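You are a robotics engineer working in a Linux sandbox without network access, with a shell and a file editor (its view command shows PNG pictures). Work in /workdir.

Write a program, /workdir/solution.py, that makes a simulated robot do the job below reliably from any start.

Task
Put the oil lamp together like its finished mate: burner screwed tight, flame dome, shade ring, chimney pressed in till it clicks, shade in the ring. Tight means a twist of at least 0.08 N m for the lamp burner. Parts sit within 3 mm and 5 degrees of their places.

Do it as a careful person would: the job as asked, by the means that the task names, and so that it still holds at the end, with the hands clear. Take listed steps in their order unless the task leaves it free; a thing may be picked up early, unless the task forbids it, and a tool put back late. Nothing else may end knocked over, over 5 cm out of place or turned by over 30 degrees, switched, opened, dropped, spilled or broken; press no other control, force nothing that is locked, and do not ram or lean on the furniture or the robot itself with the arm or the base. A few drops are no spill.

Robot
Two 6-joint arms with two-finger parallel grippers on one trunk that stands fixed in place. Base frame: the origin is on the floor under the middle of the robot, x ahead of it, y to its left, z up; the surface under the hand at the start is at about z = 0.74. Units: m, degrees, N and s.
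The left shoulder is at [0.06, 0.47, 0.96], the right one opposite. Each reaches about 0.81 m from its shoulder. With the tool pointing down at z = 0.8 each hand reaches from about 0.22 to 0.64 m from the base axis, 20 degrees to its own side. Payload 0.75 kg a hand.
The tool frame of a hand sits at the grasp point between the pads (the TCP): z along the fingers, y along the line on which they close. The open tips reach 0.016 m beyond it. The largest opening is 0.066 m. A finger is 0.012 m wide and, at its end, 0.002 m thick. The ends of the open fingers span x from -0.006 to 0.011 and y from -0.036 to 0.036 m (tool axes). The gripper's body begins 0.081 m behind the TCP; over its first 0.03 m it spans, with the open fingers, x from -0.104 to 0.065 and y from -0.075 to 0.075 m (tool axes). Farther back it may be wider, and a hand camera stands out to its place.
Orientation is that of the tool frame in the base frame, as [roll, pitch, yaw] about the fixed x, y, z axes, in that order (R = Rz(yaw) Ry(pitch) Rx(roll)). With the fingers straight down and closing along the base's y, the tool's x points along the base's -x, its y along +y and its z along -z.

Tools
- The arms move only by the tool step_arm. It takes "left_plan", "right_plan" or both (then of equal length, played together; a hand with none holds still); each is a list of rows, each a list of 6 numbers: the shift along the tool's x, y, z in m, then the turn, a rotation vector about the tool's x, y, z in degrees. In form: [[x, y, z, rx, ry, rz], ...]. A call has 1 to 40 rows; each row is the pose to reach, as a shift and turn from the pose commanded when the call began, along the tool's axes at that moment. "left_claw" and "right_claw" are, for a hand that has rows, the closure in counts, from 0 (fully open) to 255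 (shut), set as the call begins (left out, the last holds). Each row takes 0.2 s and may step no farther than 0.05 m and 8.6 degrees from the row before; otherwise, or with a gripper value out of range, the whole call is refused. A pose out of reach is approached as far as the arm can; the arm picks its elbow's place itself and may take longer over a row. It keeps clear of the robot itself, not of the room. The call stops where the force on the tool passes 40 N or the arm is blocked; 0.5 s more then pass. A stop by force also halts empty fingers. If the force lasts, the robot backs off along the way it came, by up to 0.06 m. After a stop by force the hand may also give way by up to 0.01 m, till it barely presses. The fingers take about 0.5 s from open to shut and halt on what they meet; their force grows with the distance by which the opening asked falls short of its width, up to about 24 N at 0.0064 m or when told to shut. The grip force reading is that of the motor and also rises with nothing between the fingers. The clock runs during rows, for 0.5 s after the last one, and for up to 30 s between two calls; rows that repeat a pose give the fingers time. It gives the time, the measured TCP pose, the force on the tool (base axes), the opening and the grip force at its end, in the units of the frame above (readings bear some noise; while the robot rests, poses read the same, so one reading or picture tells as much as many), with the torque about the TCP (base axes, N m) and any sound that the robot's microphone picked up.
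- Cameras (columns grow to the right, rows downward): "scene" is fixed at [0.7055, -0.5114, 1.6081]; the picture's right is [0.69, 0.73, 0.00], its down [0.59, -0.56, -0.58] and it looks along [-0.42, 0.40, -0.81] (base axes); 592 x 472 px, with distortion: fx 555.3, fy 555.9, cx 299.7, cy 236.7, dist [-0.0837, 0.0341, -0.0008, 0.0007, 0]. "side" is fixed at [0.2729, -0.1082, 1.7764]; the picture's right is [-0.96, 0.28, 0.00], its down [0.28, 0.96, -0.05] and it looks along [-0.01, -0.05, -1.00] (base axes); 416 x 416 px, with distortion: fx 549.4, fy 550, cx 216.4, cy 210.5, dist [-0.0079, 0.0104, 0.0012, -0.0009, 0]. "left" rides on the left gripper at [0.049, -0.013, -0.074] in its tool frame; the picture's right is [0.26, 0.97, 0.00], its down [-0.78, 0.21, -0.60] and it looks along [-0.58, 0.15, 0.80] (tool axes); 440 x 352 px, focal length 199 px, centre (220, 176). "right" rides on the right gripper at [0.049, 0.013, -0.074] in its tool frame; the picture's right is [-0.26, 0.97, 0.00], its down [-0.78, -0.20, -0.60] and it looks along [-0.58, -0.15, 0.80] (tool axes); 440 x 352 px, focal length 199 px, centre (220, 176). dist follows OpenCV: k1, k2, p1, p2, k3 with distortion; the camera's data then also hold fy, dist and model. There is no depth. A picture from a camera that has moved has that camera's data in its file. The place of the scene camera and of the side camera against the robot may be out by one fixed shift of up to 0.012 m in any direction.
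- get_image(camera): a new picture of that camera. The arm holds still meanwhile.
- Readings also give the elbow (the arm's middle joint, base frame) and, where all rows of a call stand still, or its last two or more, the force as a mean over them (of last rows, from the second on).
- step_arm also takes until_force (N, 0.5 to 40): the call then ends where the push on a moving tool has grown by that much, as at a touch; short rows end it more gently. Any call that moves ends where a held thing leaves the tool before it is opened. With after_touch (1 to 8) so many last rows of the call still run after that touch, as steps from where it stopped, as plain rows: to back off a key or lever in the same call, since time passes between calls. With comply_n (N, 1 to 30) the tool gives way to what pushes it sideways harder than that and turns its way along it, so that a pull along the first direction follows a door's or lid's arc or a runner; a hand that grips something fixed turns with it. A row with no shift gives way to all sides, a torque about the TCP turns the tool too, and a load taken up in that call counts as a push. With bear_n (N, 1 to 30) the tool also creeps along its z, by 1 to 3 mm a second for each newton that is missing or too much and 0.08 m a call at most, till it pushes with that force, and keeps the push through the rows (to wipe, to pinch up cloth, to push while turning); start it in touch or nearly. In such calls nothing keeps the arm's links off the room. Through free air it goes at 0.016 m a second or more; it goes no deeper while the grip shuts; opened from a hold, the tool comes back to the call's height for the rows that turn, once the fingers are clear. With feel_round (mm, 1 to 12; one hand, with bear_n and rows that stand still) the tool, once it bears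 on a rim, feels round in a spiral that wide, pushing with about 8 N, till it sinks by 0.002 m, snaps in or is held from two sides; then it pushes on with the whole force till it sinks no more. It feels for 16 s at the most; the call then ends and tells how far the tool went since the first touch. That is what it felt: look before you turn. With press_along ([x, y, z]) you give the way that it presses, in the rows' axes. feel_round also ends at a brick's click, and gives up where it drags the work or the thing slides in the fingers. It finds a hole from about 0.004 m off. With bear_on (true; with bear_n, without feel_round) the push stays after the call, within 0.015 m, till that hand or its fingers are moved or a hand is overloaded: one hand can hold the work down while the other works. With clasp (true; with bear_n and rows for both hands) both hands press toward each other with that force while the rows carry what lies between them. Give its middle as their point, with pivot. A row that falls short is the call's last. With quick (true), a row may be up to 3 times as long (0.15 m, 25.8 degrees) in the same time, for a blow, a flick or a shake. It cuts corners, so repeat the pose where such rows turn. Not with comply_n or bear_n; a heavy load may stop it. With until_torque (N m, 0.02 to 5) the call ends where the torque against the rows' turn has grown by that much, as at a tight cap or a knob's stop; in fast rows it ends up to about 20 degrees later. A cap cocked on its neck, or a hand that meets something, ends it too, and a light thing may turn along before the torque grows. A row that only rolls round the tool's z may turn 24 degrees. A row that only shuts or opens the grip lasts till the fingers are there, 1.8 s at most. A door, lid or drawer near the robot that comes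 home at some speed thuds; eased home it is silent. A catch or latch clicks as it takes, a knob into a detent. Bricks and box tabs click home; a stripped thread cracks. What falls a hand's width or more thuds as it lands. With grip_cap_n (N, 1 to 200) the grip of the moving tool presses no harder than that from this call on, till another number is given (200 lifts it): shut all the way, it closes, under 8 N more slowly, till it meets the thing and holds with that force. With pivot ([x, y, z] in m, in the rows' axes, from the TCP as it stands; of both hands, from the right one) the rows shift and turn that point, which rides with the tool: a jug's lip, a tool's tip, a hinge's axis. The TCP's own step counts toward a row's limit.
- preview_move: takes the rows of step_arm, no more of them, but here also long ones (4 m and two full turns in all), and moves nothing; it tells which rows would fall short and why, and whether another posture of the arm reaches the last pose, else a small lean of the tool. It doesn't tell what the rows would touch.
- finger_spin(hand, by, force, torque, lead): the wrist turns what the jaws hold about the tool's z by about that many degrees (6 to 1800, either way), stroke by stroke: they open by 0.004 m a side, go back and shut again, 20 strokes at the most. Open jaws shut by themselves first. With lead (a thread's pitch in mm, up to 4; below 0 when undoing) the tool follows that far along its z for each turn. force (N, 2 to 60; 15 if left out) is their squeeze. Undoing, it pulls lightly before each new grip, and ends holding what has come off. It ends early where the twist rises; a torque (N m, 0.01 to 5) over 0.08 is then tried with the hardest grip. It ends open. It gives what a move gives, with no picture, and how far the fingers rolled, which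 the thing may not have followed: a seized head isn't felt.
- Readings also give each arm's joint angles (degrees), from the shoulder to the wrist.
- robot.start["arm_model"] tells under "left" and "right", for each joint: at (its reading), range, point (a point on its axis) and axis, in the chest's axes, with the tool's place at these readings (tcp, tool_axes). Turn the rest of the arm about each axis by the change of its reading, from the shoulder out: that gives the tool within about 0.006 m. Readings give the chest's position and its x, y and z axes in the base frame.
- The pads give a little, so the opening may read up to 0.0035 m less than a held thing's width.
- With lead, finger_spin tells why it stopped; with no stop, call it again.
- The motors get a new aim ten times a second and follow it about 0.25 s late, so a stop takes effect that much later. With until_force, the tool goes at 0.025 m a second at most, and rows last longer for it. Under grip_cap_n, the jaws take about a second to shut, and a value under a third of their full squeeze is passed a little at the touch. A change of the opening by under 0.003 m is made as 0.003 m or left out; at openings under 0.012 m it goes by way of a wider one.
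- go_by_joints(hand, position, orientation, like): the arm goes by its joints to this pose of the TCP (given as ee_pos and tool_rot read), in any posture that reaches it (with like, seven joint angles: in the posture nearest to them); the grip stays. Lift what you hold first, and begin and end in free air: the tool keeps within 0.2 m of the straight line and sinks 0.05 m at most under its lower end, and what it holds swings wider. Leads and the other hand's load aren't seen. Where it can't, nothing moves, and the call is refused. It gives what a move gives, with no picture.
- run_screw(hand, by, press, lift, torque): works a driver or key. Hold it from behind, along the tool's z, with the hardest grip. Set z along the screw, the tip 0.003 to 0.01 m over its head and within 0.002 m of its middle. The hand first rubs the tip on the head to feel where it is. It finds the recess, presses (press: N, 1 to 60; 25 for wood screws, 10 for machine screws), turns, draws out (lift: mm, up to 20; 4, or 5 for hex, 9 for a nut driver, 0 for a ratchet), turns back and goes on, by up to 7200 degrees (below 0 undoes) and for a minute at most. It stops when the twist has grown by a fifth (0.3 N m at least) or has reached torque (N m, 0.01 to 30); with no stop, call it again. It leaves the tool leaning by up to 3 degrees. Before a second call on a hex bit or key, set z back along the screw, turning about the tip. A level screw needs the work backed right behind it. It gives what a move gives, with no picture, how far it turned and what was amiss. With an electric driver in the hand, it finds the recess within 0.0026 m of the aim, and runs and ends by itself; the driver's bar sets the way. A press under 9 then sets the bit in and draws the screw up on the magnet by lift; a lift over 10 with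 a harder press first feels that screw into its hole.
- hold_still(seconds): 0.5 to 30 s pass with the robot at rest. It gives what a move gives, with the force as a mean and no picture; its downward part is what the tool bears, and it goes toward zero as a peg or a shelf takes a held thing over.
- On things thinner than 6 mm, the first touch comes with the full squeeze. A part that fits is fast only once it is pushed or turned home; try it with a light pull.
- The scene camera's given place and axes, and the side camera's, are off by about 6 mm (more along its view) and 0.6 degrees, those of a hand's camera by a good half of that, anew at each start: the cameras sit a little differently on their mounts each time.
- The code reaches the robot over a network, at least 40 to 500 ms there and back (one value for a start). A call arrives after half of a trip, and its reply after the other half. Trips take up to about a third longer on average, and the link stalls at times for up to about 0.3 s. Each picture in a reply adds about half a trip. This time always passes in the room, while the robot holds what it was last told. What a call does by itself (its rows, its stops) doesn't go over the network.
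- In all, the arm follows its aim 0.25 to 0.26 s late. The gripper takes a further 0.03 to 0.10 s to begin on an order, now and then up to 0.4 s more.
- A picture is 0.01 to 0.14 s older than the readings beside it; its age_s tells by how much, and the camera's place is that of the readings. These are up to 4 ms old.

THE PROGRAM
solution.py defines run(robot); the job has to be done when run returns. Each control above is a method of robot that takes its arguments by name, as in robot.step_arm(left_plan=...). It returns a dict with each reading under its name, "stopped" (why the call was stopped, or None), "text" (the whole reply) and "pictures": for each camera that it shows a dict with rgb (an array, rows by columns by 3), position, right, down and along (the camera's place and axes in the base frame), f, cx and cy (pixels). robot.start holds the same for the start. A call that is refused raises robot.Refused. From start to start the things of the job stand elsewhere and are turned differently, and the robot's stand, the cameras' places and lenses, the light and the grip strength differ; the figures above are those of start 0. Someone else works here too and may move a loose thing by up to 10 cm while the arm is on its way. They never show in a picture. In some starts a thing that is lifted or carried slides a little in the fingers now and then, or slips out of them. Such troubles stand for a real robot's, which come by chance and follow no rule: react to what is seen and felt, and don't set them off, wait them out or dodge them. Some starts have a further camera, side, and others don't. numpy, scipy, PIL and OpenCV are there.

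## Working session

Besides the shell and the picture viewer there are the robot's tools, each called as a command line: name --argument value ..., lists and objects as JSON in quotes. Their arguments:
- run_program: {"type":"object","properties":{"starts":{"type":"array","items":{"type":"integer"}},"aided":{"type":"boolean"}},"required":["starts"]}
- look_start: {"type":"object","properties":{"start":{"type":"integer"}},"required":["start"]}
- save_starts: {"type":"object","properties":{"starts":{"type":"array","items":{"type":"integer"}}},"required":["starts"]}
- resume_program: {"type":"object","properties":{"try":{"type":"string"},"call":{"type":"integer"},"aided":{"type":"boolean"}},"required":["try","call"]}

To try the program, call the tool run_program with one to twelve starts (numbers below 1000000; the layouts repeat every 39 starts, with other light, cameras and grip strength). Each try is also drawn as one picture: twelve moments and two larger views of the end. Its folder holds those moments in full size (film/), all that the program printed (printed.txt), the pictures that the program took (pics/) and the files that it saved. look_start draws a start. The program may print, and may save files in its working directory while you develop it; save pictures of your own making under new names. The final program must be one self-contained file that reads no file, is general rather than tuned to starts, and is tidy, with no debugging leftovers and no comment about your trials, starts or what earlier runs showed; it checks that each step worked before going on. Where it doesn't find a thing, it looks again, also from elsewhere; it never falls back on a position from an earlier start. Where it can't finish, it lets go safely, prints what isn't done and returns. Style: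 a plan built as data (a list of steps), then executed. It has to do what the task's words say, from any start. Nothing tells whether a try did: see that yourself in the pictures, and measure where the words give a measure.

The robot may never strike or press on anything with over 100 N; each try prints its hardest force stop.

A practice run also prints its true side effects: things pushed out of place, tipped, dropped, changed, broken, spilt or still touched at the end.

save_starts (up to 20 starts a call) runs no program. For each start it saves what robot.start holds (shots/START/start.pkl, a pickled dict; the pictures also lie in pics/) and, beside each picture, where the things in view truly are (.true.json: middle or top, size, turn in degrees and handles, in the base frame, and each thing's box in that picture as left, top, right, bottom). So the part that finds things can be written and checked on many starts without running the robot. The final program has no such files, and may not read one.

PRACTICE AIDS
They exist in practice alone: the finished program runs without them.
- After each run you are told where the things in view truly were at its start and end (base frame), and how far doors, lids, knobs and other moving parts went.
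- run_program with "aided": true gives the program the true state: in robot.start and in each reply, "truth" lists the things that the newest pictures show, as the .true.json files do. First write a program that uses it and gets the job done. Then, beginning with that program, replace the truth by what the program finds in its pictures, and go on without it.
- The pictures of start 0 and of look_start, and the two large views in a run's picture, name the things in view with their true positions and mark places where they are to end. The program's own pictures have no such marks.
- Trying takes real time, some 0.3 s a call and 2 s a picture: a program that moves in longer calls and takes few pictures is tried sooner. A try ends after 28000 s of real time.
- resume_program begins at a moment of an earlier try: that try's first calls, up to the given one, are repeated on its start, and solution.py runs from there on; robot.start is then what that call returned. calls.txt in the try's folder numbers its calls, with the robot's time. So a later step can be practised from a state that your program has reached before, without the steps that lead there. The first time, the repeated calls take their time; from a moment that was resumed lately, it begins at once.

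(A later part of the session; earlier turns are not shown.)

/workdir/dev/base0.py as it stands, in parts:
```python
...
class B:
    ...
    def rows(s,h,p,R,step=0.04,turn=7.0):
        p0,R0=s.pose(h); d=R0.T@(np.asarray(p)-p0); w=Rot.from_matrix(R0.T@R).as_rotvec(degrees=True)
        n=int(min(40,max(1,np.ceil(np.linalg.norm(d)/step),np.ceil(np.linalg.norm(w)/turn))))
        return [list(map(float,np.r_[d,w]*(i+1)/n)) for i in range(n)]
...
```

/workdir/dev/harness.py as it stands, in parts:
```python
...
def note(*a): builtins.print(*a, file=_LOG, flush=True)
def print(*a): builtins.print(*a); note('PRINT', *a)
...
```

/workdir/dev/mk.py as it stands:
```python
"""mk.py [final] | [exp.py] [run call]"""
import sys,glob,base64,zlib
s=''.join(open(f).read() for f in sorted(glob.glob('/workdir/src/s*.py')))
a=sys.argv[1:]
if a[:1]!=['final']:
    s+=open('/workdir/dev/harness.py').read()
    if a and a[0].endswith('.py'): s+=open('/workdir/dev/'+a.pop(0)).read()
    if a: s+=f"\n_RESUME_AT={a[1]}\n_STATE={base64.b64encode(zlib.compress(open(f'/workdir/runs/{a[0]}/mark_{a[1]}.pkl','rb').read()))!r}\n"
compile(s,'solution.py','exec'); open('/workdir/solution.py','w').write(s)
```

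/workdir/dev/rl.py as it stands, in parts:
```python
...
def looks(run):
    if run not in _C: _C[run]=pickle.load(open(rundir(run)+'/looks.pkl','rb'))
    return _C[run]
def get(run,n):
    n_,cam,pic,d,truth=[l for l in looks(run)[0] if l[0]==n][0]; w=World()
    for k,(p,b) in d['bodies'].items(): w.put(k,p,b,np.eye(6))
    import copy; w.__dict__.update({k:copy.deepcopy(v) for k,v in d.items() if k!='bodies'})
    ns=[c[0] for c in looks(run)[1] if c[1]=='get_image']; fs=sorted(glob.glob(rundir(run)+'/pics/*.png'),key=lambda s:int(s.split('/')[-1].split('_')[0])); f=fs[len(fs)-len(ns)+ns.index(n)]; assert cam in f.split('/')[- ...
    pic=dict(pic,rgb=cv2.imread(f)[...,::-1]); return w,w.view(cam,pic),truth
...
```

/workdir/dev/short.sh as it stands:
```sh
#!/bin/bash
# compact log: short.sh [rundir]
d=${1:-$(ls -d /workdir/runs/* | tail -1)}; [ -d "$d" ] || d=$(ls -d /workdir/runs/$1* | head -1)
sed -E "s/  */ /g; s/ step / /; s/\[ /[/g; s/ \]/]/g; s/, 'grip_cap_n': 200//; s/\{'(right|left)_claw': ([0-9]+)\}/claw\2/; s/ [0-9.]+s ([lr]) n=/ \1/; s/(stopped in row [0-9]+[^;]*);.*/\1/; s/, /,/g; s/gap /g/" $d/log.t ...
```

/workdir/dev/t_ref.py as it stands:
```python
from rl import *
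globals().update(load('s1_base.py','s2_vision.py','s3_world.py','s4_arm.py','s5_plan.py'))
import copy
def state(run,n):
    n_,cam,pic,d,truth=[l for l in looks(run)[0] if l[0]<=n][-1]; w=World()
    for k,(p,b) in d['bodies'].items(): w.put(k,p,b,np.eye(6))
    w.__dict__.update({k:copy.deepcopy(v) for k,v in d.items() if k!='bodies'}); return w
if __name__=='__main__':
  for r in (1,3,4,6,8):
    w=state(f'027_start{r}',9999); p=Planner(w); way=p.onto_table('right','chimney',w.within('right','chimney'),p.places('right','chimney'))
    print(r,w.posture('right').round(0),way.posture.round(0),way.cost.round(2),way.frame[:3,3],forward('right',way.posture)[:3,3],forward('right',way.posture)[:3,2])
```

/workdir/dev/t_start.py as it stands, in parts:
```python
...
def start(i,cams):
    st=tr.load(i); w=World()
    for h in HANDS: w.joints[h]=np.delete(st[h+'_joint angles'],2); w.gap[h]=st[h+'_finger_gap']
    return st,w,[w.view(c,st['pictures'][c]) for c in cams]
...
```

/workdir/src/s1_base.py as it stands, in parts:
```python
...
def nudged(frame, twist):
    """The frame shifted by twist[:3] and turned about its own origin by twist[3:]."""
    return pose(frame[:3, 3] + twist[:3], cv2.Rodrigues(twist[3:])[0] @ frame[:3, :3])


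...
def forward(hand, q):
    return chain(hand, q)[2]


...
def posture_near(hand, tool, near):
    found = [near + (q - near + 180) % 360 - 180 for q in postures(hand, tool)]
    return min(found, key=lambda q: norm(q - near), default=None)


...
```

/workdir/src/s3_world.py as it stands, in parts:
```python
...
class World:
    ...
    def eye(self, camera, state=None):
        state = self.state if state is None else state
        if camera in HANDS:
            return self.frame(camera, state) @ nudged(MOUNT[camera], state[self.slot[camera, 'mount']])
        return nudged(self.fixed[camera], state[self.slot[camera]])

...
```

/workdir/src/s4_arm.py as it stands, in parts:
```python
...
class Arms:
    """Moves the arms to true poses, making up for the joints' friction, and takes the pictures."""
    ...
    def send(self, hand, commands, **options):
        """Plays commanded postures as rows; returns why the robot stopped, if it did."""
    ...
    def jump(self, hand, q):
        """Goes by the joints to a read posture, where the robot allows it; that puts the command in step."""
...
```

run_program --starts '[1,5,8,9,11,32,33,19]' --aided true

```text
start 1: the program ran to its end; ended at 527 s after 303 calls; force stops 1, the hardest at 40 N; side effects: none; picture: runs/029_start1/film.png
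truly, at the start (base frame, m): china lamp font middle [0.461, -0.105, 0.788], turned -38.0 degrees; flame dome middle [0.521, -0.399, 0.753], turned 136.0 degrees; shade ring middle [0.542, 0.056, 0.744], turned 151.0 degrees; lamp shade middle [0.409, -0.284, 0.774], turned 75.0 degrees; lamp burner middle [0.323, -0.049, 0.76], turned 174.0 degrees; lamp chimney middle [0.609, -0.216, 0.76], turned 142.0 degrees; new idler wheel middle [0.358, 0.3, 0.745], turned -90.0 degrees; cracked idler wheel middle [0.448, 0.295, 0.745], turned -90.0 degrees; green scrap tray middle [0.563, 0.275, 0.751], turned -90.0 degrees
truly, at the end (base frame, m): china lamp font middle [0.461, -0.106, 0.788], turned -36.0 degrees; flame dome middle [0.46, -0.107, 0.868], turned 78.0 degrees; shade ring middle [0.461, -0.107, 0.853], turned 115.0 degrees; lamp shade middle [0.46, -0.107, 0.885], turned 116.0 degrees; lamp burner middle [0.461, -0.111, 0.849], turned -83.0 degrees; lamp chimney middle [0.461, -0.106, 0.908], turned -79.0 degrees; new idler wheel middle [0.358, 0.3, 0.745], turned -90.0 degrees; portable record player middle [0.478, 0.49, 0.796], turned -90.0 degrees; cracked idler wheel middle [0.448, 0.295, 0.745], turned -90.0 degrees
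Trouble when I came to screw the burner tight: the burner is not between the fingers.
Trouble when I came to set the flame dome on the burner: the right arm was stopped: stopped in row 3 (right hand): the held thing left the tool; the commanded pose is now the measured one.
The lamp is put together.

start 5: the program ran to its end; ended at 600 s after 353 calls; force stops 0; side effects: none; picture: runs/029_start5/film.png
truly, at the start (base frame, m): china lamp font middle [0.468, -0.117, 0.788], turned -90.0 degrees; flame dome middle [0.529, 0.029, 0.753], turned 158.0 degrees; shade ring middle [0.489, 0.143, 0.744], turned -96.0 degrees; lamp shade middle [0.38, -0.236, 0.774], turned -160.0 degrees; lamp burner middle [0.611, -0.09, 0.76], turned -68.0 degrees; lamp chimney middle [0.578, -0.255, 0.76], turned -42.0 degrees; new idler wheel middle [0.358, 0.4, 0.745], turned -90.0 degrees; cracked idler wheel middle [0.448, 0.395, 0.745], turned -90.0 degrees; finished oil lamp middle [0.748, 0.03, 0.851], turned -120.0 degrees; green scrap tray middle [0.563, 0.375, 0.751], turned -90.0 degrees
truly, at the end (base frame, m): china lamp font middle [0.463, -0.136, 0.788], turned -97.0 degrees; flame dome middle [0.463, -0.136, 0.868], turned 119.0 degrees; shade ring middle [0.463, -0.135, 0.853], turned -145.0 degrees; lamp shade middle [0.463, -0.134, 0.885], turned -122.0 degrees; lamp burner middle [0.467, -0.139, 0.849], turned -37.0 degrees; lamp chimney middle [0.463, -0.136, 0.908], turned -61.0 degrees; new idler wheel middle [0.358, 0.4, 0.745], turned -90.0 degrees; cracked idler wheel middle [0.448, 0.395, 0.745], turned -90.0 degrees; portable record player middle [0.478, 0.59, 0.796], turned -90.0 degrees
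Trouble when I came to stand the font within reach: the font is not between the fingers.
Trouble when I came to stand the font within reach: the font is not between the fingers.
The lamp is put together.

start 8: the program ran to its end; ended at 412 s after 250 calls; force stops 0; side effects: none; picture: runs/029_start8/film.png
truly, at the start (base frame, m): china lamp font middle [0.276, -0.07, 0.788], turned -52.0 degrees; flame dome middle [0.296, -0.169, 0.753], turned -91.0 degrees; shade ring middle [0.43, 0.066, 0.744], turned 109.0 degrees; lamp shade middle [0.297, -0.321, 0.774], turned 139.0 degrees; lamp burner middle [0.424, -0.197, 0.76], turned -24.0 degrees; lamp chimney middle [0.416, -0.089, 0.76], turned 38.0 degrees; cracked idler wheel middle [0.348, 0.295, 0.745], turned -90.0 degrees; green scrap tray middle [0.463, 0.275, 0.751], turned -90.0 degrees; new idler wheel middle [0.258, 0.3, 0.745], turned -90.0 degrees; finished oil lamp middle [0.648, -0.07, 0.851], turned -120.0 degrees; tent card middle [0.628, 0.05, 0.765], turned -90.0 degrees
truly, at the end (base frame, m): china lamp font middle [0.27, -0.075, 0.788], turned -58.0 degrees; flame dome middle [0.27, -0.075, 0.868], turned -167.0 degrees; shade ring middle [0.27, -0.075, 0.853], turned 108.0 degrees; lamp shade middle [0.27, -0.074, 0.885], turned 121.0 degrees; lamp burner middle [0.269, -0.08, 0.849], turned -101.0 degrees; lamp chimney middle [0.27, -0.075, 0.908], turned -37.0 degrees; portable record player middle [0.378, 0.49, 0.796], turned -90.0 degrees; new idler wheel middle [0.258, 0.3, 0.745], turned -90.0 degrees; cracked idler wheel middle [0.348, 0.295, 0.745], turned -90.0 degrees; turntable platter middle [0.318, 0.718, 0.76], turned -90.0 degrees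; green scrap tray middle [0.463, 0.275, 0.751], turned -90.0 degrees
Trouble when I came to screw the burner tight: the burner is not between the fingers.
Trouble when I came to set the shade ring on the burner: the ring has been moved.
The lamp is put together.

start 9: the program ran to its end; ended at 447 s after 258 calls; force stops 1, the hardest at 40 N; side effects: none; picture: runs/029_start9/film.png
truly, at the start (base frame, m): china lamp font middle [0.35, -0.1, 0.788], turned 177.0 degrees; flame dome middle [0.479, -0.103, 0.753], turned -128.0 degrees; shade ring middle [0.335, 0.163, 0.744], turned 79.0 degrees; lamp shade middle [0.385, -0.251, 0.774], turned -143.0 degrees; lamp burner middle [0.354, 0.039, 0.76], turned 48.0 degrees; lamp chimney middle [0.518, -0.189, 0.76], turned 23.0 degrees; finished oil lamp middle [0.648, 0.03, 0.851], turned -120.0 degrees; new idler wheel middle [0.258, 0.4, 0.745], turned -90.0 degrees; cracked idler wheel middle [0.348, 0.395, 0.745], turned -90.0 degrees
truly, at the end (base frame, m): china lamp font middle [0.354, -0.105, 0.788], turned 172.0 degrees; flame dome middle [0.355, -0.105, 0.868], turned -171.0 degrees; shade ring middle [0.354, -0.104, 0.853], turned 116.0 degrees; lamp shade middle [0.355, -0.104, 0.885], turned -163.0 degrees; lamp burner middle [0.355, -0.1, 0.849], turned 86.0 degrees; lamp chimney middle [0.354, -0.105, 0.908], turned -40.0 degrees; new idler wheel middle [0.258, 0.4, 0.745], turned -90.0 degrees; cracked idler wheel middle [0.348, 0.395, 0.745], turned -90.0 degrees; green scrap tray middle [0.463, 0.375, 0.751], turned -90.0 degrees
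Trouble when I came to set the flame dome on the burner: the dome does not sit right.
The lamp is put together.

start 11: the program ran to its end; ended at 181 s after 90 calls; force stops 13, the hardest at 40 N; side effects: nl font is still touched; picture: runs/029_start11/film.png
truly, at the start (base frame, m): china lamp font middle [0.503, -0.01, 0.788], turned -90.0 degrees; flame dome middle [0.617, -0.041, 0.753], turned 61.0 degrees; shade ring middle [0.433, 0.116, 0.744], turned 20.0 degrees; lamp shade middle [0.361, -0.268, 0.774], turned 69.0 degrees; lamp burner middle [0.311, 0.058, 0.76], turned -115.0 degrees; lamp chimney middle [0.563, -0.142, 0.76], turned -32.0 degrees; new idler wheel middle [0.358, 0.35, 0.745], turned -90.0 degrees; cracked idler wheel middle [0.448, 0.345, 0.745], turned -90.0 degrees
truly, at the end (base frame, m): china lamp font middle [0.549, -0.151, 0.827], turned -102.0 degrees; flame dome middle [0.617, -0.041, 0.753], turned 61.0 degrees; shade ring middle [0.433, 0.116, 0.744], turned 20.0 degrees; lamp shade middle [0.361, -0.268, 0.774], turned 69.0 degrees; lamp burner middle [0.311, 0.058, 0.76], turned -115.0 degrees; lamp chimney middle [0.541, -0.203, 0.76], turned 111.0 degrees; finished oil lamp middle [0.748, -0.02, 0.851], turned -120.0 degrees; tent card middle [0.728, 0.1, 0.765], turned -90.0 degrees; new idler wheel middle [0.358, 0.35, 0.745], turned -90.0 degrees; portable record player middle [0.478, 0.54, 0.796], turned -90.0 degrees; cracked idler wheel middle [0.448, 0.345, 0.745], turned -90.0 degrees; turntable platter middle [0.418, 0.768, 0.76], turned -90.0 degrees
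d in row 4 (right hand): the force on the tool passed its limit at 40 N (the readings are from after the stop); the commanded pose is now the measured one.
Trouble when I came to stand the font within reach: the right arm was stopped: stopped in row 4 (right hand): the force on the tool passed its limit at 40 N (the readings are from after the stop); the commanded pose is now the measured one.
Trouble when I came to stand the font within reach: the right arm was stopped: stopped in row 4 (right hand): the force on the tool passed its limit at 40 N (the readings are from after the stop); the commanded pose is now the measured one.
Trouble when I came to put everything down: the right arm was stopped: stopped in row 5 (right hand): the force on the tool passed its limit at 40 N (the readings are from after the stop); the commanded pose is now the measured one.
Trouble when I came to put everything down: the right arm was stopped: stopped in row 3 (right hand): the force on the tool passed its limit at 40 N (the readings are from after the stop); the commanded pose is now the measured one.
Trouble when I came to put everything down: the right arm was stopped: stopped in row 4 (right hand): the force on the tool passed its limit at 40 N (the readings are from after the stop); the commanded pose is now the measured one.
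Trouble when I came to put everything down: the right arm was stopped: stopped in row 4 (right hand): the force on the tool passed its limit at 40 N (the readings are from after the stop); the commanded pose is now the measured one.
Trouble when I came to put everything down: the right arm was stopped: stopped in row 5 (right hand): the force on the tool passed its limit at 40 N (the readings are from after the stop); the commanded pose is now the measured one.
Trouble when I came to put everything down: the right arm was stopped: stopped in row 4 (right hand): the force on the tool passed its limit at 40 N (the readings are from after the stop); the commanded pose is now the measured one.
Trouble when I came to put everything down: the right arm was stopped: stopped in row 5 (right hand): the force on the tool passed its limit at 40 N (the readings are from after the stop); the commanded pose is now the measured one.
Not done: stand the font within reach; screw the burner tight; set the flame dome on the burner; set the shade ring on the burner; press the chimney in till it clicks; set the shade in the ring; clear the hands and check the lamp.

start 32: the program ran to its end; ended at 123 s after 75 calls; force stops 14, the hardest at 40 N; side effects: nl font is still touched; picture: runs/029_start32/film.png
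truly, at the start (base frame, m): china lamp font middle [0.594, 0.043, 0.788], turned -121.0 degrees; flame dome middle [0.513, -0.083, 0.753], turned 37.0 degrees; shade ring middle [0.434, 0.07, 0.744], turned 168.0 degrees; lamp shade middle [0.482, -0.219, 0.774], turned -127.0 degrees; lamp burner middle [0.515, 0.217, 0.76], turned -18.0 degrees; lamp chimney middle [0.652, -0.254, 0.76], turned -57.0 degrees; new idler wheel middle [0.408, 0.4, 0.745], turned -90.0 degrees; cracked idler wheel middle [0.498, 0.395, 0.745], turned -90.0 degrees; green scrap tray middle [0.613, 0.375, 0.751], turned -90.0 degrees
truly, at the end (base frame, m): china lamp font middle [0.534, 0.053, 0.818], turned -120.0 degrees; flame dome middle [0.513, -0.083, 0.753], turned 37.0 degrees; shade ring middle [0.434, 0.07, 0.744], turned 168.0 degrees; lamp shade middle [0.482, -0.219, 0.774], turned -127.0 degrees; lamp burner middle [0.515, 0.217, 0.76], turned -18.0 degrees; lamp chimney middle [0.652, -0.254, 0.76], turned -57.0 degrees; finished oil lamp middle [0.798, 0.03, 0.851], turned -120.0 degrees; tent card middle [0.778, 0.15, 0.765], turned -90.0 degrees; green scrap tray middle [0.613, 0.375, 0.751], turned -90.0 degrees; cracked idler wheel middle [0.498, 0.395, 0.745], turned -90.0 degrees; new idler wheel middle [0.408, 0.4, 0.745], turned -90.0 degrees
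was stopped: stopped in row 4 (left hand): the force on the tool passed its limit at 40 N (the readings are from after the stop); the commanded pose is now the measured one.
Trouble when I came to stand the font within reach: the left arm was stopped: stopped in row 3 (left hand): the force on the tool passed its limit at 40 N (the readings are from after the stop); the commanded pose is now the measured one.
Trouble when I came to stand the font within reach: the left arm was stopped: stopped in row 7 (left hand): the force on the tool passed its limit at 40 N (the readings are from after the stop); the commanded pose is now the measured one.
Trouble when I came to put everything down: the left arm was stopped: stopped in row 4 (left hand): the force on the tool passed its limit at 40 N (the readings are from after the stop); the commanded pose is now the measured one.
Trouble when I came to put everything down: the left arm was stopped: stopped in row 5 (left hand): the force on the tool passed its limit at 40 N (the readings are from after the stop); the commanded pose is now the measured one.
Trouble when I came to put everything down: the left arm was stopped: stopped in row 6 (left hand): the force on the tool passed its limit at 40 N (the readings are from after the stop); the commanded pose is now the measured one.
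Trouble when I came to put everything down: the left arm was stopped: stopped in row 4 (left hand): the force on the tool passed its limit at 40 N (the readings are from after the stop); the commanded pose is now the measured one.
Trouble when I came to put everything down: the left arm was stopped: stopped in row 4 (left hand): the force on the tool passed its limit at 40 N (the readings are from after the stop); the commanded pose is now the measured one.
Trouble when I came to put everything down: the left arm was stopped: stopped in row 4 (left hand): the force on the tool passed its limit at 40 N (the readings are from after the stop); the commanded pose is now the measured one.
Trouble when I came to put everything down: the left arm was stopped: stopped in row 5 (left hand): the force on the tool passed its limit at 40 N (the readings are from after the stop); the commanded pose is now the measured one.
Not done: stand the font within reach; screw the burner tight; set the flame dome on the burner; set the shade ring on the burner; press the chimney in till it clicks; set the shade in the ring; clear the hands and check the lamp.

start 33: the program ran to its end; ended at 331 s after 171 calls; force stops 0; side effects: none; picture: runs/029_start33/film.png
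truly, at the start (base frame, m): china lamp font middle [0.536, -0.161, 0.788], turned -13.0 degrees; flame dome middle [0.432, 0.03, 0.753], turned -173.0 degrees; shade ring middle [0.528, 0.077, 0.744], turned 93.0 degrees; lamp shade middle [0.61, -0.312, 0.774], turned 149.0 degrees; lamp burner middle [0.42, -0.071, 0.76], turned 20.0 degrees; lamp chimney middle [0.649, -0.024, 0.76], turned -36.0 degrees; new idler wheel middle [0.408, 0.25, 0.745], turned -90.0 degrees; cracked idler wheel middle [0.498, 0.245, 0.745], turned -90.0 degrees; green scrap tray middle [0.613, 0.225, 0.751], turned -90.0 degrees; portable record player middle [0.528, 0.44, 0.796], turned -90.0 degrees
truly, at the end (base frame, m): china lamp font middle [0.444, -0.22, 0.788], turned -23.0 degrees; flame dome middle [0.443, -0.221, 0.868], turned 160.0 degrees; shade ring middle [0.443, -0.22, 0.853], turned 26.0 degrees; lamp shade middle [0.61, -0.312, 0.774], turned 149.0 degrees; lamp burner middle [0.448, -0.217, 0.849], turned 38.0 degrees; lamp chimney middle [0.649, -0.024, 0.76], turned -36.0 degrees; new idler wheel middle [0.408, 0.25, 0.745], turned -90.0 degrees
Trouble when I came to press the chimney in till it clicks: there is no way to take the chimney.
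Trouble when I came to press the chimney in till it clicks: there is no way to take the chimney.
Trouble when I came to press the chimney in till it clicks: there is no way to take the chimney.
Trouble when I came to press the chimney in till it clicks: there is no way to take the chimney.
Trouble when I came to press the chimney in till it clicks: there is no way to take the chimney.
Trouble when I came to press the chimney in till it clicks: there is no way to take the chimney.
Trouble when I came to press the chimney in till it clicks: there is no way to take the chimney.
Not done: press the chimney in till it clicks; set the shade in the ring; clear the hands and check the lamp.

start 19: the program ran to its end; ended at 557 s after 293 calls; force stops 0; side effects: none; picture: runs/029_start19/film.png
truly, at the start (base frame, m): china lamp font middle [0.416, 0.055, 0.788], turned -161.0 degrees; flame dome middle [0.577, -0.022, 0.753], turned -150.0 degrees; shade ring middle [0.567, 0.086, 0.744], turned 78.0 degrees; lamp shade middle [0.572, -0.341, 0.774], turned -104.0 degrees; lamp burner middle [0.459, -0.097, 0.76], turned -26.0 degrees; lamp chimney middle [0.584, -0.146, 0.76], turned 55.0 degrees; new idler wheel middle [0.408, 0.3, 0.745], turned -90.0 degrees; cracked idler wheel middle [0.498, 0.295, 0.745], turned -90.0 degrees; green scrap tray middle [0.613, 0.275, 0.751], turned -90.0 degrees; portable record player middle [0.528, 0.49, 0.796], turned -90.0 degrees
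truly, at the end (base frame, m): china lamp font middle [0.35, 0.014, 0.788], turned 176.0 degrees; flame dome middle [0.351, 0.013, 0.868], turned -134.0 degrees; shade ring middle [0.351, 0.013, 0.853], turned 65.0 degrees; lamp shade middle [0.351, 0.014, 0.885], turned -56.0 degrees; lamp burner middle [0.346, 0.015, 0.849], turned 165.0 degrees; lamp chimney middle [0.35, 0.014, 0.908], turned -121.0 degrees; new idler wheel middle [0.408, 0.3, 0.745], turned -90.0 degrees; portable record player middle [0.528, 0.49, 0.796], turned -90.0 degrees; cracked idler wheel middle [0.498, 0.295, 0.745], turned -90.0 degrees
Trouble when I came to set the shade in the ring: the shade is not between the fingers.
The lamp is put together.
```

```bash
cd /workdir; C='s/stops so far[^N]*N//; s/\(right hand\): //; s/\(left hand\): //; s/ on the tool passed.*//'; for r in 11 32; do echo == $r; dev/short.sh 029_start$r | sed -E "$C" | grep -v "^#[0-9]* look\|PRINT" | awk '/>> move/{f=1} f' | cut -c1-170 | head -34; done
```

```text
== 11
>> move font
>> pick font ('right',14.63,20,[46.0,56.0,31.0,1.0,73.0,-4.0])
#7 r3 claw77 [219.9 -470.4 1021.] g45.9 F [1.6,-0.5,0.4] [-0.08,0.02,0.03]
#8 r34 [503.7 1.6 906.8] g45.9 F [-15.3,-14.9,-1.8] [-0.2,0.12,0.0]
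#12 r10 [536.1 -44.9 854.7] g45.9 F [-5.1,-3.2,2.2] [-0.04,-0.06,0.04]
 settle [0. -0.73 -2.2] [-0.16 0.13 0.15] q [46. 54. 43. 2. 63. -5.]
search font ['right','scene','side'] True [0.83 0.42 0.41] [0.525,-0.025,0.788]
>> recover
#16 r3 claw31 [535.9 -45. 854.] g58.1 F [-4.1,-4.0,-1.2] [0.0,-0.11,0.0]
#17 r8 [535.5 -45.5 905.5] g58.1 F [3.8,3.1,-5.2] [0.22,-0.16,0.01]
>> move font
>> pick font ('right',14.18,20,[44.0,52.0,38.0,0.0,70.0,-1.0])
#19 r3 claw77 [537.1 -45.3 914.9] g45.9 F [0.8,0.4,-2.8] [0.15,-0.04,-0.01]
#20 r1 [554.2 -69.4 904.9] g45.9 F [4.4,2.3,3.2] [-0.06,0.28,0.0]
search chimney ['right','scene','side'] True [0.46 0.27 0.26] [0.535,-0.139,0.76]
#24 r8 [551.9 -67. 854.4] g45.9 F [-13.0,-10.5,1.2] [0.08,-0.23,-0.01]
 settle [-1.46 -0.95 -3.11] [-0.47 0.48 0.16] q [43. 54. 44. 0. 63. -1.]
#28 r5 [553.4 -66.6 841.7] g45.9 F [-1.9,-1.1,3.7] [-0.12,0.25,0.0]
 settle [-0.15 -0.01 -0.84] [-0.04 0.25 0.05] q [43. 55. 45. 1. 60. -1.]
#30 r3 claw255 [553.5 -65.7 841.2] g28.5 F [0.7,1.4,3.7] [0.21,0.2,0.03]
#32 r8 [551.6 -66.8 870.2] g28.5 F [6.7,4.9,-10.3] [0.17,-0.07,0.02]
>> set_down right font None
#36 r24 [551.2 -66.2 874.3] g28.5 F [-0.7,-0.6,-2.7] [0.12,-0.24,-0.01]  stopped in row 3 the force
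>> recover
#37 r3 claw255 [550.7 -66.6 873.9] g28.5 F [-11.3,-9.7,-2.5] [0.12,-0.24,0.01] 
#38 r9 [551.4 -66.1 922.4] g28.5 F [-3.2,-1.8,-7.2] [0.14,-0.13,-0.01] 
>> set_down right font
#40 117.8s go_b r n=0 [550.4 -66.9 918.4] g28.5 F [10.6,9.2,-2.0] [-0.11,0.19,0.0] 
#41 r24 [555.1 -85.4 896.4] g28.5 F [-16.1,-11.7,-7.4] [0.09,-0.24,0.0]  stopped in row 3 the force
>> recover
#42 r3 claw255 [552.3 -80.8 897.2] g28.5 F [-16.6,-13.0,-6.9] [0.16,-0.21,-0.02] 
#43 r8 [554.1 -80.3 960.6] g28.5 F [-6.6,-4.6,-3.6] [0.11,-0.23,-0.03] 
>> set_down right font
#45 124.6s go_b r n=0 [553.5 -81. 942.] g28.5 F [11.5,9.5,-6.6] [-0.13,0.17,-0.01] 
== 32
>> move font
>> pick font ('left',6.47,30,[39.0,53.0,39.0,3.0,58.0,-5.0])
#7 l3 claw77 [219.6 469.8 1021.] g46.0 F [1.6,-0.8,0.3] [0.08,0.0,0.0]
#8 l32 [580.4 43.3 908.9] g46.0 F [-14.8,11.7,-0.3] [0.18,0.17,-0.02]
#10 l8 [592.5 56.6 860.8] g46.0 F [2.5,-2.2,3.5] [0.26,0.12,-0.07]
 settle [-0.48 0.87 -1.31] [0.42 -0.23 -0.33] q [38. 55. 45. 3. 50. -7.]
#12 l5 [594.7 56.2 847.9] g46.0 F [-7.3,5.6,3.2] [0.2,0.09,-0.06]
 settle [0.26 0.58 0.75] [0.19 0.02 0.2] q [38. 57. 44. 4. 50. -8.]
#14 l3 claw255 [594.4 55.4 847.9] g28.5 F [-9.5,6.2,1.5] [0.3,-0.05,-0.04]
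#16 l8 [589.8 58.6 861.5] g28.5 F [15.1,-10.4,-15.5] [-0.24,-0.12,0.06]
>> set_down left font None
#18 l35 [589.9 58.3 868.6] g28.5 F [-17.0,12.0,-3.9] [-0.18,-0.12,0.08]  stopped in row 4 the force
>> recover
#19 l3 claw255 [589.9 58.3 868.5] g28.5 F [-14.7,11.4,-5.0] [-0.2,-0.16,0.1] 
#20 l9 [588.5 58.4 907.3] g28.5 F [0.2,-0.7,-9.1] [-0.09,-0.22,0.04] 
>> set_down left font
#22 63.5s go_b l n=0 [587.2 59. 903.8] g28.5 F [10.5,-6.9,-1.1] [0.17,0.22,0.0] 
#23 l37 [587. 59.3 909.8] g28.5 F [-20.5,13.6,-6.8] [-0.18,-0.16,0.06]  stopped in row 4 the force
>> recover
#24 l3 claw255 [587. 59.3 909.6] g28.5 F [-19.0,13.1,-5.8] [-0.18,-0.16,0.04] 
#25 l7 [587.1 59.4 952.1] g28.5 F [5.3,-4.3,-1.5] [-0.01,0.24,-0.04] 
>> set_down left font
#27 69.9s go_b l n=0 [586.2 59.9 953.4] g28.5 F [-10.8,6.0,-5.6] [-0.11,-0.16,0.03] 
#28 l26 [577.5 55.8 913.5] g28.5 F [1.4,-1.0,-2.6] [0.05,0.23,-0.04]  stopped in row 3 the force
>> recover
#29 l3 claw255 [578.6 57.4 913.4] g28.5 F [1.3,-0.1,-2.6] [0.07,0.26,-0.02] 
#30 l5 [577.6 56.4 915.8] g28.5 F [19.6,-12.9,-5.2] [0.09,0.27,-0.05] 
>> set_down left font
#32 75.6s go_b l n=0 [576.7 57. 914.2] g28.5 F [4.8,-3.7,-2.2] [0.15,0.14,0.0] 
#33 l29 [575.6 57. 908.3] g28.5 F [-11.6,9.2,-5.2] [-0.09,-0.21,0.03]  stopped in row 4 the force
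>> recover
#34 l3 claw255 [575.4 57.1 909.] g28.5 F [-14.5,9.4,-4.5] [-0.16,-0.24,0.04] 
>> set_down left font
#36 79.7s go_b l n=0 [575. 57.8 902.3] g28.5 F [4.7,-3.4,-3.8] [-0.03,-0.05,0.0] 
```

```bash
cd /workdir/dev; cat > cj.py <<'E'
"""cj.py run from to: commanded and read joints"""
from t_ref import *
run,n0,n1=sys.argv[1],int(sys.argv[2]),int(sys.argv[3]); cmd={}; q={}
for n,nm,k,r in looks(run)[1]:
    if nm=='get_image': continue
    h=k.get('hand') or ('left' if 'left_plan' in k else 'right'); rd=np.delete(r[h+'_joint angles'],2); rows=[]
    if nm=='go_by_joints': q[h]=np.delete(k['like'],2); cmd[h]=forward(h,q[h])
    elif h in cmd:
        q0=q[h]
        for row in k[h+'_plan']:
            f=cmd[h]@nudged(np.eye(4),np.r_[row[:3],np.radians(row[3:])]); p=posture_near(h,f,q[h]); q[h]=q[h] if p is None else p; rows.append(q[h]-q0)
        cmd[h]=f
    if n0<=n<=n1: print(n,nm[:4],h[0],'read',rd.round(1),'lag',(rd-q[h]).round(1) if not r['stopped'] else ('STOP '+r['stopped'][11:17],[x[:3].round(1).tolist() for x in rows[:4]]),r[h+'_wrist_force'],'REACH' if 'reach' in r['text'] else '')
    if r['stopped']: q[h]=rd; cmd[h]=forward(h,rd)
E
python3 cj.py 029_start32 8 36;  python3 cj.py 029_start11 28 46
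```

```text
8 step l read [38.7 52.7 39.5  2.7 58.2 -5.2] lag [ 0.   0.3  1.  -0.1  0.4  0.1] [-14.8, 11.7, -0.3] 
10 step l read [35.7 54.8 45.1  9.1 50.6 -5.7] lag [ 0.2  0.3  0.6 -0.6 -0.1 -0.1] [2.5, -2.2, 3.5] 
12 step l read [35.4 56.7 43.9 10.4 50.4 -6.5] lag [ 0.2  0.4  0.6 -0.6  0.4  0.4] [-7.3, 5.6, 3.2] 
14 step l read [35.3 56.7 43.8 11.  50.4 -7.3] lag [ 0.1  0.4  0.5  0.   0.4 -0.4] [-9.5, 6.2, 1.5] 
16 step l read [35.3 56.5 40.9 10.4 56.1 -6.5] lag [ 0.1  4.3  1.7 -0.  -0.3  0. ] [15.1, -10.4, -15.5] 
18 step l read [35.3 56.2 40.  10.2 57.2 -6.2] lag ('STOP row 4 ', [[0.0, -0.2, 0.0], [0.0, -2.2, 0.0], [0.0, -4.2, 0.0], [0.7, -6.0, 4.4]]) [-17.0, 12.0, -3.9] 
19 step l read [35.3 56.3 39.9 10.2 57.3 -6.2] lag [ 0.   0.1 -0.1  0.   0.1  0. ] [-14.7, 11.4, -5.0] 
20 step l read [35.3 56.  32.8  9.9 65.3 -5.8] lag [ 0.   0.8  1.8  0.2 -1.  -0.4] [0.2, -0.7, -9.1] 
22 go_b l read [35.3 56.  33.3  9.9 65.3 -5.8] lag [ 0.   1.4  1.  -0.1  0.1  0. ] [10.5, -6.9, -1.1] 
23 step l read [35.3 56.1 32.1  9.7 66.6 -5.6] lag ('STOP row 4 ', [[0.0, -3.1, -0.3], [0.0, -5.1, -0.3], [0.0, -7.1, -0.3], [0.7, -8.7, 3.3]]) [-20.5, 13.6, -6.8] 
24 step l read [35.3 56.1 32.   9.7 66.6 -5.6] lag [ 0.  -0.  -0.1  0.  -0.  -0. ] [-19.0, 13.1, -5.8] 
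25 step l read [35.2 58.1 20.2  9.3 75.6 -5.1] lag [-0.1 -1.5  3.8  0.  -2.1 -0.4] [5.3, -4.3, -1.5] 
27 go_b l read [35.2 58.7 18.6  9.3 77.  -5. ] lag [-0.   1.9 -0.9 -0.1  1.3  0.1] [-10.8, 6.0, -5.6] 
28 step l read [36.1 59.1 24.6  8.8 73.9 -4.7] lag ('STOP row 3 ', [[1.1, -2.6, 3.2], [2.0, -4.1, 6.1], [3.0, -5.7, 9.0], [3.9, -7.2, 11.9]]) [1.4, -1.0, -2.6] 
29 step l read [36.  59.1 24.6  8.8 73.8 -4.7] lag [-0.1 -0.  -0.  -0.  -0.1  0. ] [1.3, -0.1, -2.6] 
30 step l read [36.  61.1 20.1  8.8 77.  -4.5] lag [-0.1  0.5  2.4  0.2 -1.2 -0.2] [19.6, -12.9, -5.2] 
32 go_b l read [36.1 61.2 20.2  8.8 77.2 -4.6] lag [ 0.1  1.6  0.5 -0.1  0.3 -0.1] [4.8, -3.7, -2.2] 
33 step l read [36.1 61.1 21.3  8.9 76.7 -4.6] lag ('STOP row 4 ', [[-0.2, -3.1, -0.3], [-0.2, -5.1, -0.3], [-0.2, -7.1, -0.3], [1.1, -8.5, 3.2]]) [-11.6, 9.2, -5.2] 
34 step l read [36.1 61.2 21.1  8.9 76.8 -4.6] lag [ 0.   0.1 -0.2 -0.   0.1 -0. ] [-14.5, 9.4, -4.5] 
36 go_b l read [36.1 61.3 22.   8.9 76.4 -4.6] lag [ 0.   1.5  1.5 -0.1 -0.4  0. ] [4.7, -3.4, -3.8] 
28 step r read [39.1 54.8 45.3  0.8 61.8 -2.6] lag [-0.2  0.7 -0.1  0.4  0.5  0. ] [-1.9, -1.1, 3.7] 
30 step r read [39.2 54.8 45.5  0.5 61.3 -2.4] lag [-0.1  0.7  0.1  0.1 -0.   0.2] [0.7, 1.4, 3.7] 
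32 step r read [39.3 54.1 40.9  0.2 67.8 -2. ] lag [ 0.   3.5  0.6 -0.2  0.3  0.1] [6.7, 4.9, -10.3] 
36 step r read [39.3 53.6 41.3  0.4 67.6 -2. ] lag ('STOP row 3 ', [[-0.0, -1.0, 0.0], [-0.0, -2.9, -0.0], [0.0, -4.9, -0.0], [-1.5, -6.6, 3.5]]) [-0.7, -0.6, -2.7] 
37 step r read [39.3 53.6 41.2  0.4 67.9 -2. ] lag [-0.   0.  -0.1 -0.   0.3  0. ] [-11.3, -9.7, -2.5] 
38 step r read [39.3 54.2 30.7  0.3 77.9 -2. ] lag [-0.   1.   0.1 -0.1  0.2 -0. ] [-3.2, -1.8, -7.2] 
40 go_b r read [39.3 54.1 31.8  0.3 77.4 -2. ] lag [-0.   1.3  1.5  0.  -0.4 -0.1] [10.6, 9.2, -2.0] 
41 step r read [37.9 53.8 36.  -0.1 75.8 -1.3] lag ('STOP row 3 ', [[-1.4, -2.7, 3.4], [-2.6, -4.4, 6.4], [-3.8, -6.1, 9.4], [-5.0, -7.8, 12.3]]) [-16.1, -11.7, -7.4] 
42 step r read [38.3 53.8 35.8  0.  75.8 -1.3] lag [ 0.4 -0.  -0.2  0.1  0.   0. ] [-16.6, -13.0, -6.9] 
43 step r read [38.3 58.5 14.7  0.  90.8 -1.4] lag [ 0.4 -0.3  0.1  0.1 -0.1  0.1] [-6.6, -4.6, -3.6] 
45 go_b r read [38.3 59.5 16.1  0.  90.2 -1.4] lag [-0.   2.4  1.9  0.  -0.6 -0.1] [11.5, 9.5, -6.6] 
46 step r read [36.6 58.2 21.6 -0.2 87.2 -1.1] lag ('STOP row 4 ', [[-1.0, -2.5, 3.3], [-1.9, -3.9, 6.2], [-2.8, -5.4, 9.1], [-3.7, -6.9, 12.1]]) [-14.4, -9.5, -6.0] 
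```

```bash
cd /workdir/dev; for r in 5 33 19; do echo == $r; n=$(./short.sh 029_start$r | awk '/>> set_down .* font/{f=1} f&&/^#/{print substr($1,2); exit}'); python3 cj.py 029_start$r $((n-5)) $((n+5)); done
cat > e8.py <<'E'

def experiment(robot):
    robot.start.setdefault('pictures', {})
    a = Arms(robot); w = a.world; h = 'left'
    a.jump(h, w.joints[h] - [0, 2, 1, 0, 0, 0]); q0 = w.joints[h].copy()
    def go(*dq, n=2):
        s = a.send(h, np.linspace(a.command[h], a.command[h] + dq, n + 1)[1:]); note('   read', w.joints[h].round(1), 'lag', (w.joints[h] - a.command[h]).round(1))
    for k in range(7): go(0, -1, -0.15, 0, 0, 0)
    for k in range(3): go(0, -3, -0.5, 0, 0, 0, n=6)
    go(0, 3, 10, 0, -10, 0, n=10)
    for k in range(4): go(0, -1.5, 0, 0, 0, 0)
    for k in range(3): go(0, -5, 8, 0, -3, 0, n=8)
E
cd ..; python3 dev/mk.py e8.py
```

```text
== 5
2 go_b l read [ -0.1 -41.5 131.8   0.1  85.4  -0.3] lag [-0.1  0.5 -0.2  0.1  0.4 -0.3] [4.5, -0.4, 3.9] 
4 go_b r read [  0.3 -41.4 131.9  -0.3  85.4   0.2] lag [ 0.3  0.6 -0.1 -0.3  0.4  0.2] [4.4, 1.1, 4.4] 
== 33
14 step r read [34.1 44.4 63.6 -3.4 62.9  0.9] lag [ 0.3  0.5  0.1 -0.2  0.2 -0.1] [-4.1, -3.7, 3.5] 
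16 step r read [34.1 42.8 60.3 -3.3 69.1  0.6] lag [ 0.3  3.1  0.9 -0.1  0.2 -0. ] [5.0, 3.9, -10.1] 
18 step r read [32.9 21.7 96.  -2.9 54.1  0. ] lag [ 0.2  0.5  0.6 -0.1  0.2 -0. ] [-1.6, -0.3, -0.6] 
20 step r read [32.8 24.5 97.5 -2.9 49.8  0.2] lag [-0.3  0.6  0.5  0.3  0.1 -0.4] [0.0, -0.9, 0.1] 
22 step r read [33.  25.3 98.1 -3.1 48.   0.7] lag [-0.1 -0.2  0.4  0.2  0.5  0. ] [-6.2, -3.0, 9.3] 
23 step r read [32.9 25.3 98.1 -2.9 48.   0.5] lag [-0.1  0.3  0.2  0.1 -0.1 -0.3] [-1.5, -0.6, 3.9] 
== 19
14 step l read [48.9 39.4 72.7  0.1 59.5  8.7] lag [ 0.2  0.4  0.3 -0.3  0.1  0.3] [-3.9, 3.6, 3.9] 
16 step l read [48.8 37.4 69.8  0.4 65.5  8.4] lag [0.1 3.  0.9 0.  0.1 0. ] [2.8, -4.6, -10.4] 
18 step l read [56.7 34.3 74.6  1.8 63.5 -2.1] lag [ 0.1  0.5  0.7 -0.2 -0.   0.2] [-2.5, 3.8, -2.3] 
20 step l read [56.2 36.6 75.8  2.4 60.2 -2.5] lag [ 0.1  0.8  0.2  0.1  0.6 -0.2] [-0.4, 1.6, 0.1] 
22 step l read [56.3 37.4 76.3  2.1 58.5 -2.2] lag [ 0.2  0.3 -0.  -0.   0.7 -0.1] [2.3, -3.0, 9.8] 
23 step l read [56.3 37.4 76.3  2.1 58.5 -2.2] lag [ 0.   0.4  0.1  0.  -0.1 -0. ] [1.9, -4.2, 6.7] 
```

resume_program --try "029_start32" --call 16

```text
start 32: the program ran to its end; ended at 79 s after 19 calls; force stops 7, the hardest at 40 N; side effects: nl font is still touched; picture: runs/030_start32/film.png
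truly, at the start (base frame, m): china lamp font middle [0.594, 0.043, 0.788], turned -121.0 degrees; flame dome middle [0.513, -0.083, 0.753], turned 37.0 degrees; shade ring middle [0.434, 0.07, 0.744], turned 168.0 degrees; lamp shade middle [0.482, -0.219, 0.774], turned -127.0 degrees; lamp burner middle [0.515, 0.217, 0.76], turned -18.0 degrees; lamp chimney middle [0.652, -0.254, 0.76], turned -57.0 degrees; new idler wheel middle [0.408, 0.4, 0.745], turned -90.0 degrees; cracked idler wheel middle [0.498, 0.395, 0.745], turned -90.0 degrees; green scrap tray middle [0.613, 0.375, 0.751], turned -90.0 degrees
truly, at the end (base frame, m): china lamp font middle [0.551, 0.079, 0.788], turned -119.0 degrees; flame dome middle [0.513, -0.083, 0.753], turned 37.0 degrees; shade ring middle [0.434, 0.07, 0.744], turned 168.0 degrees; lamp shade middle [0.482, -0.219, 0.774], turned -127.0 degrees; lamp burner middle [0.515, 0.217, 0.76], turned -18.0 degrees; lamp chimney middle [0.652, -0.254, 0.76], turned -57.0 degrees; finished oil lamp middle [0.798, 0.03, 0.851], turned -120.0 degrees; tent card middle [0.778, 0.15, 0.765], turned -90.0 degrees; green scrap tray middle [0.613, 0.375, 0.751], turned -90.0 degrees; cracked idler wheel middle [0.498, 0.395, 0.745], turned -90.0 degrees; new idler wheel middle [0.408, 0.4, 0.745], turned -90.0 degrees
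```

```bash
cd /workdir; dev/short.sh | sed -E 's/stops so far[^N]*N//; s/ on the tool passed.*//; s/\] \[[^]]*\]/]/' | paste - - | cut -c1-200
```

```text
#1 53.3s go_b l n=0 [590.3 58.2 863.1] g28.5 F [13.7,-9.6,-3.5]	#2 l2 [590.1 58. 865.3] g28.5 F [8.7,-6.5,-6.9]
 read [35.3 56.4 40.3 10.3 56.7 -6.5] lag [0. 2.9 0.5 -0.1 0.6 0.1]	#3 l2 [590.1 58.2 864.8] g28.5 F [-11.1,8.8,-3.3]  stopped in row 2 (left hand): the force
 read [35.3 56.4 40.6 10.3 56.4 -6.6] lag [0. 0. 0. 0. 0. 0.]	#4 l2 [589.9 58.4 864.7] g28.5 F [-2.6,1.1,-5.4] 
 read [35.3 56.4 40.6 10.3 56.5 -6.7] lag [-0. 1. 0.1 -0. 0.1 -0.]	#5 l2 [589.6 58.4 865.3] g28.5 F [0.0,0.2,-10.5] 
 read [35.3 56.4 40.4 10.4 56.7 -6.7] lag [-0. 2. 0.2 0.1 0.3 -0.1]	#6 l2 [589.8 58.7 864.7] g28.5 F [-8.2,7.0,-3.0]  stopped in row 2 (left hand): the force
 read [35.3 56.3 40.6 10.2 56.6 -6.7] lag [0. 0. 0. 0. 0. 0.]	#7 l2 [589.6 58.8 863.3] g28.5 F [6.3,-4.4,-5.6] 
 read [35.3 56.3 40.8 10.2 56.3 -6.8] lag [0. 1. 0.4 0. -0.2 -0.1]	#8 l2 [589.2 59.1 863.4] g28.5 F [1.4,-0.6,-10.4] 
 read [35.3 56.3 40.9 10.2 56.5 -6.8] lag [-0. 2. 0.6 0. -0.1 -0.1]	#9 l6 [588.7 59.1 862.3] g28.5 F [-7.6,5.0,-2.7]  stopped in row 4 (left hand): the force
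 read [35.3 56.3 41.1 10.3 56.4 -6.9] lag [0. 0. 0. 0. 0. 0.]	#10 l6 [588.4 59.4 862.8] g28.5 F [-7.1,5.1,-3.4]  stopped in row 6 (left hand): the force
 read [35.3 56.2 41. 10.2 56.5 -6.9] lag [0. 0. 0. 0. 0. 0.]	#11 l6 [588.5 59.6 862.6] g28.5 F [25.5,-17.2,-9.9] 
 read [35.3 56.2 41.1 10.3 56.5 -6.9] lag [-0. 2.9 0.6 0.1 -0.1 -0.]	#12 l10 [586.7 60.7 857.6] g28.5 F [-18.0,11.6,-4.0]  stopped in row 2 (left hand): the force
 read [35.3 56.2 41.9 10.3 56.2 -7.1] lag [0. 0. 0. 0. 0. 0.]	#13 l2 [587.2 60.8 858.8] g28.5 F [-1.0,-1.0,-8.7] 
 read [35.3 56.2 41.6 10.3 56.4 -7.] lag [-0. 1.5 -0.3 -0. 0.2 0.1]	#14 l2 [586.8 60.8 859.8] g28.5 F [24.9,-17.2,-11.1] 
 read [35.3 56.2 41.6 10.3 56.6 -7.1] lag [-0. 3. -0.3 0.1 0.4 -0.]	#15 l2 [586. 61.4 857.7] g28.5 F [-3.9,1.8,-1.9]  stopped in row 2 (left hand): the force
 read [35.3 56.1 42.1 10.2 56.4 -7.] lag [0. 0. 0. 0. 0. 0.]	#16 l2 [586. 61.3 857.8] g28.5 F [7.5,-4.6,-7.6] 
 read [35.3 56.1 42. 10.3 56.4 -7.1] lag [-0. 1.5 -0. 0.1 -0. -0.1]	#17 l8 [578.6 67.3 848.1] g28.5 F [-13.5,9.9,-2.0]  stopped in row 6 (left hand): the force
 read [35.3 54.5 46.7 10.5 54.4 -7.4] lag [0. 0. 0. 0. 0. 0.]	#18 l8 [568.1 76. 848.1] g28.5 F [18.4,-13.2,-2.4] 
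 read [35.2 50.8 53.8 10.5 51.4 -7.5] lag [-0.1 1.3 -0.9 0. -0. -0.2]	#19 l8 [551.5 89.4 848.3] g28.5 F [19.1,-13.4,-5.4] 
 read [35.2 46.1 62.4 10.6 48.4 -7.5] lag [-0.1 1.6 -0.3 0.1 -0. -0.1]	real 34 cpu 0
```

```bash
cd /workdir; ls; ls src dev; wc -l src/*; cat dev/mk.py
```

```text
dev
out
pics
runs
shots
solution.py
src
src_ctx2
start0
dev:
ba.py
base0.py
cal0.py
cal1.py
cj.py
e1.py
e2.py
e3.py
e4.py
e5.py
e6.py
e7.py
e8.py
ed.py
err.py
err2.py
ex1.py
ex2.py
fing.py
fing2.py
fric.py
grid.py
harness.py
kin0.py
last.sh
ld.py
lib0.py
mchim.py
mk.py
mont.py
mring.py
rl.py
short.sh
stiff.py
t_glass.py
t_hand.py
t_hand2.py
t_p2.py
t_plan.py
t_ref.py
t_set.py
t_start.py
t_tab.py
t_tab2.py
tr.py
tt.py
v0.py
viz.py
zo.py

src:
s1_base.py
s2_vision.py
s3_world.py
s4_arm.py
s5_plan.py
s6_job.py
  160 src/s1_base.py
  300 src/s2_vision.py
  459 src/s3_world.py
  259 src/s4_arm.py
  222 src/s5_plan.py
  492 src/s6_job.py
 1892 total
"""mk.py [final] | [exp.py] [run call]"""
import sys,glob,base64,zlib
s=''.join(open(f).read() for f in sorted(glob.glob('/workdir/src/s*.py')))
a=sys.argv[1:]
if a[:1]!=['final']:
    s+=open('/workdir/dev/harness.py').read()
    if a and a[0].endswith('.py'): s+=open('/workdir/dev/'+a.pop(0)).read()
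    if a: s+=f"\n_RESUME_AT={a[1]}\n_STATE={base64.b64encode(zlib.compress(open(f'/workdir/runs/{a[0]}/mark_{a[1]}.pkl','rb').read()))!r}\n"
compile(s,'solution.py','exec'); open('/workdir/solution.py','w').write(s)
```

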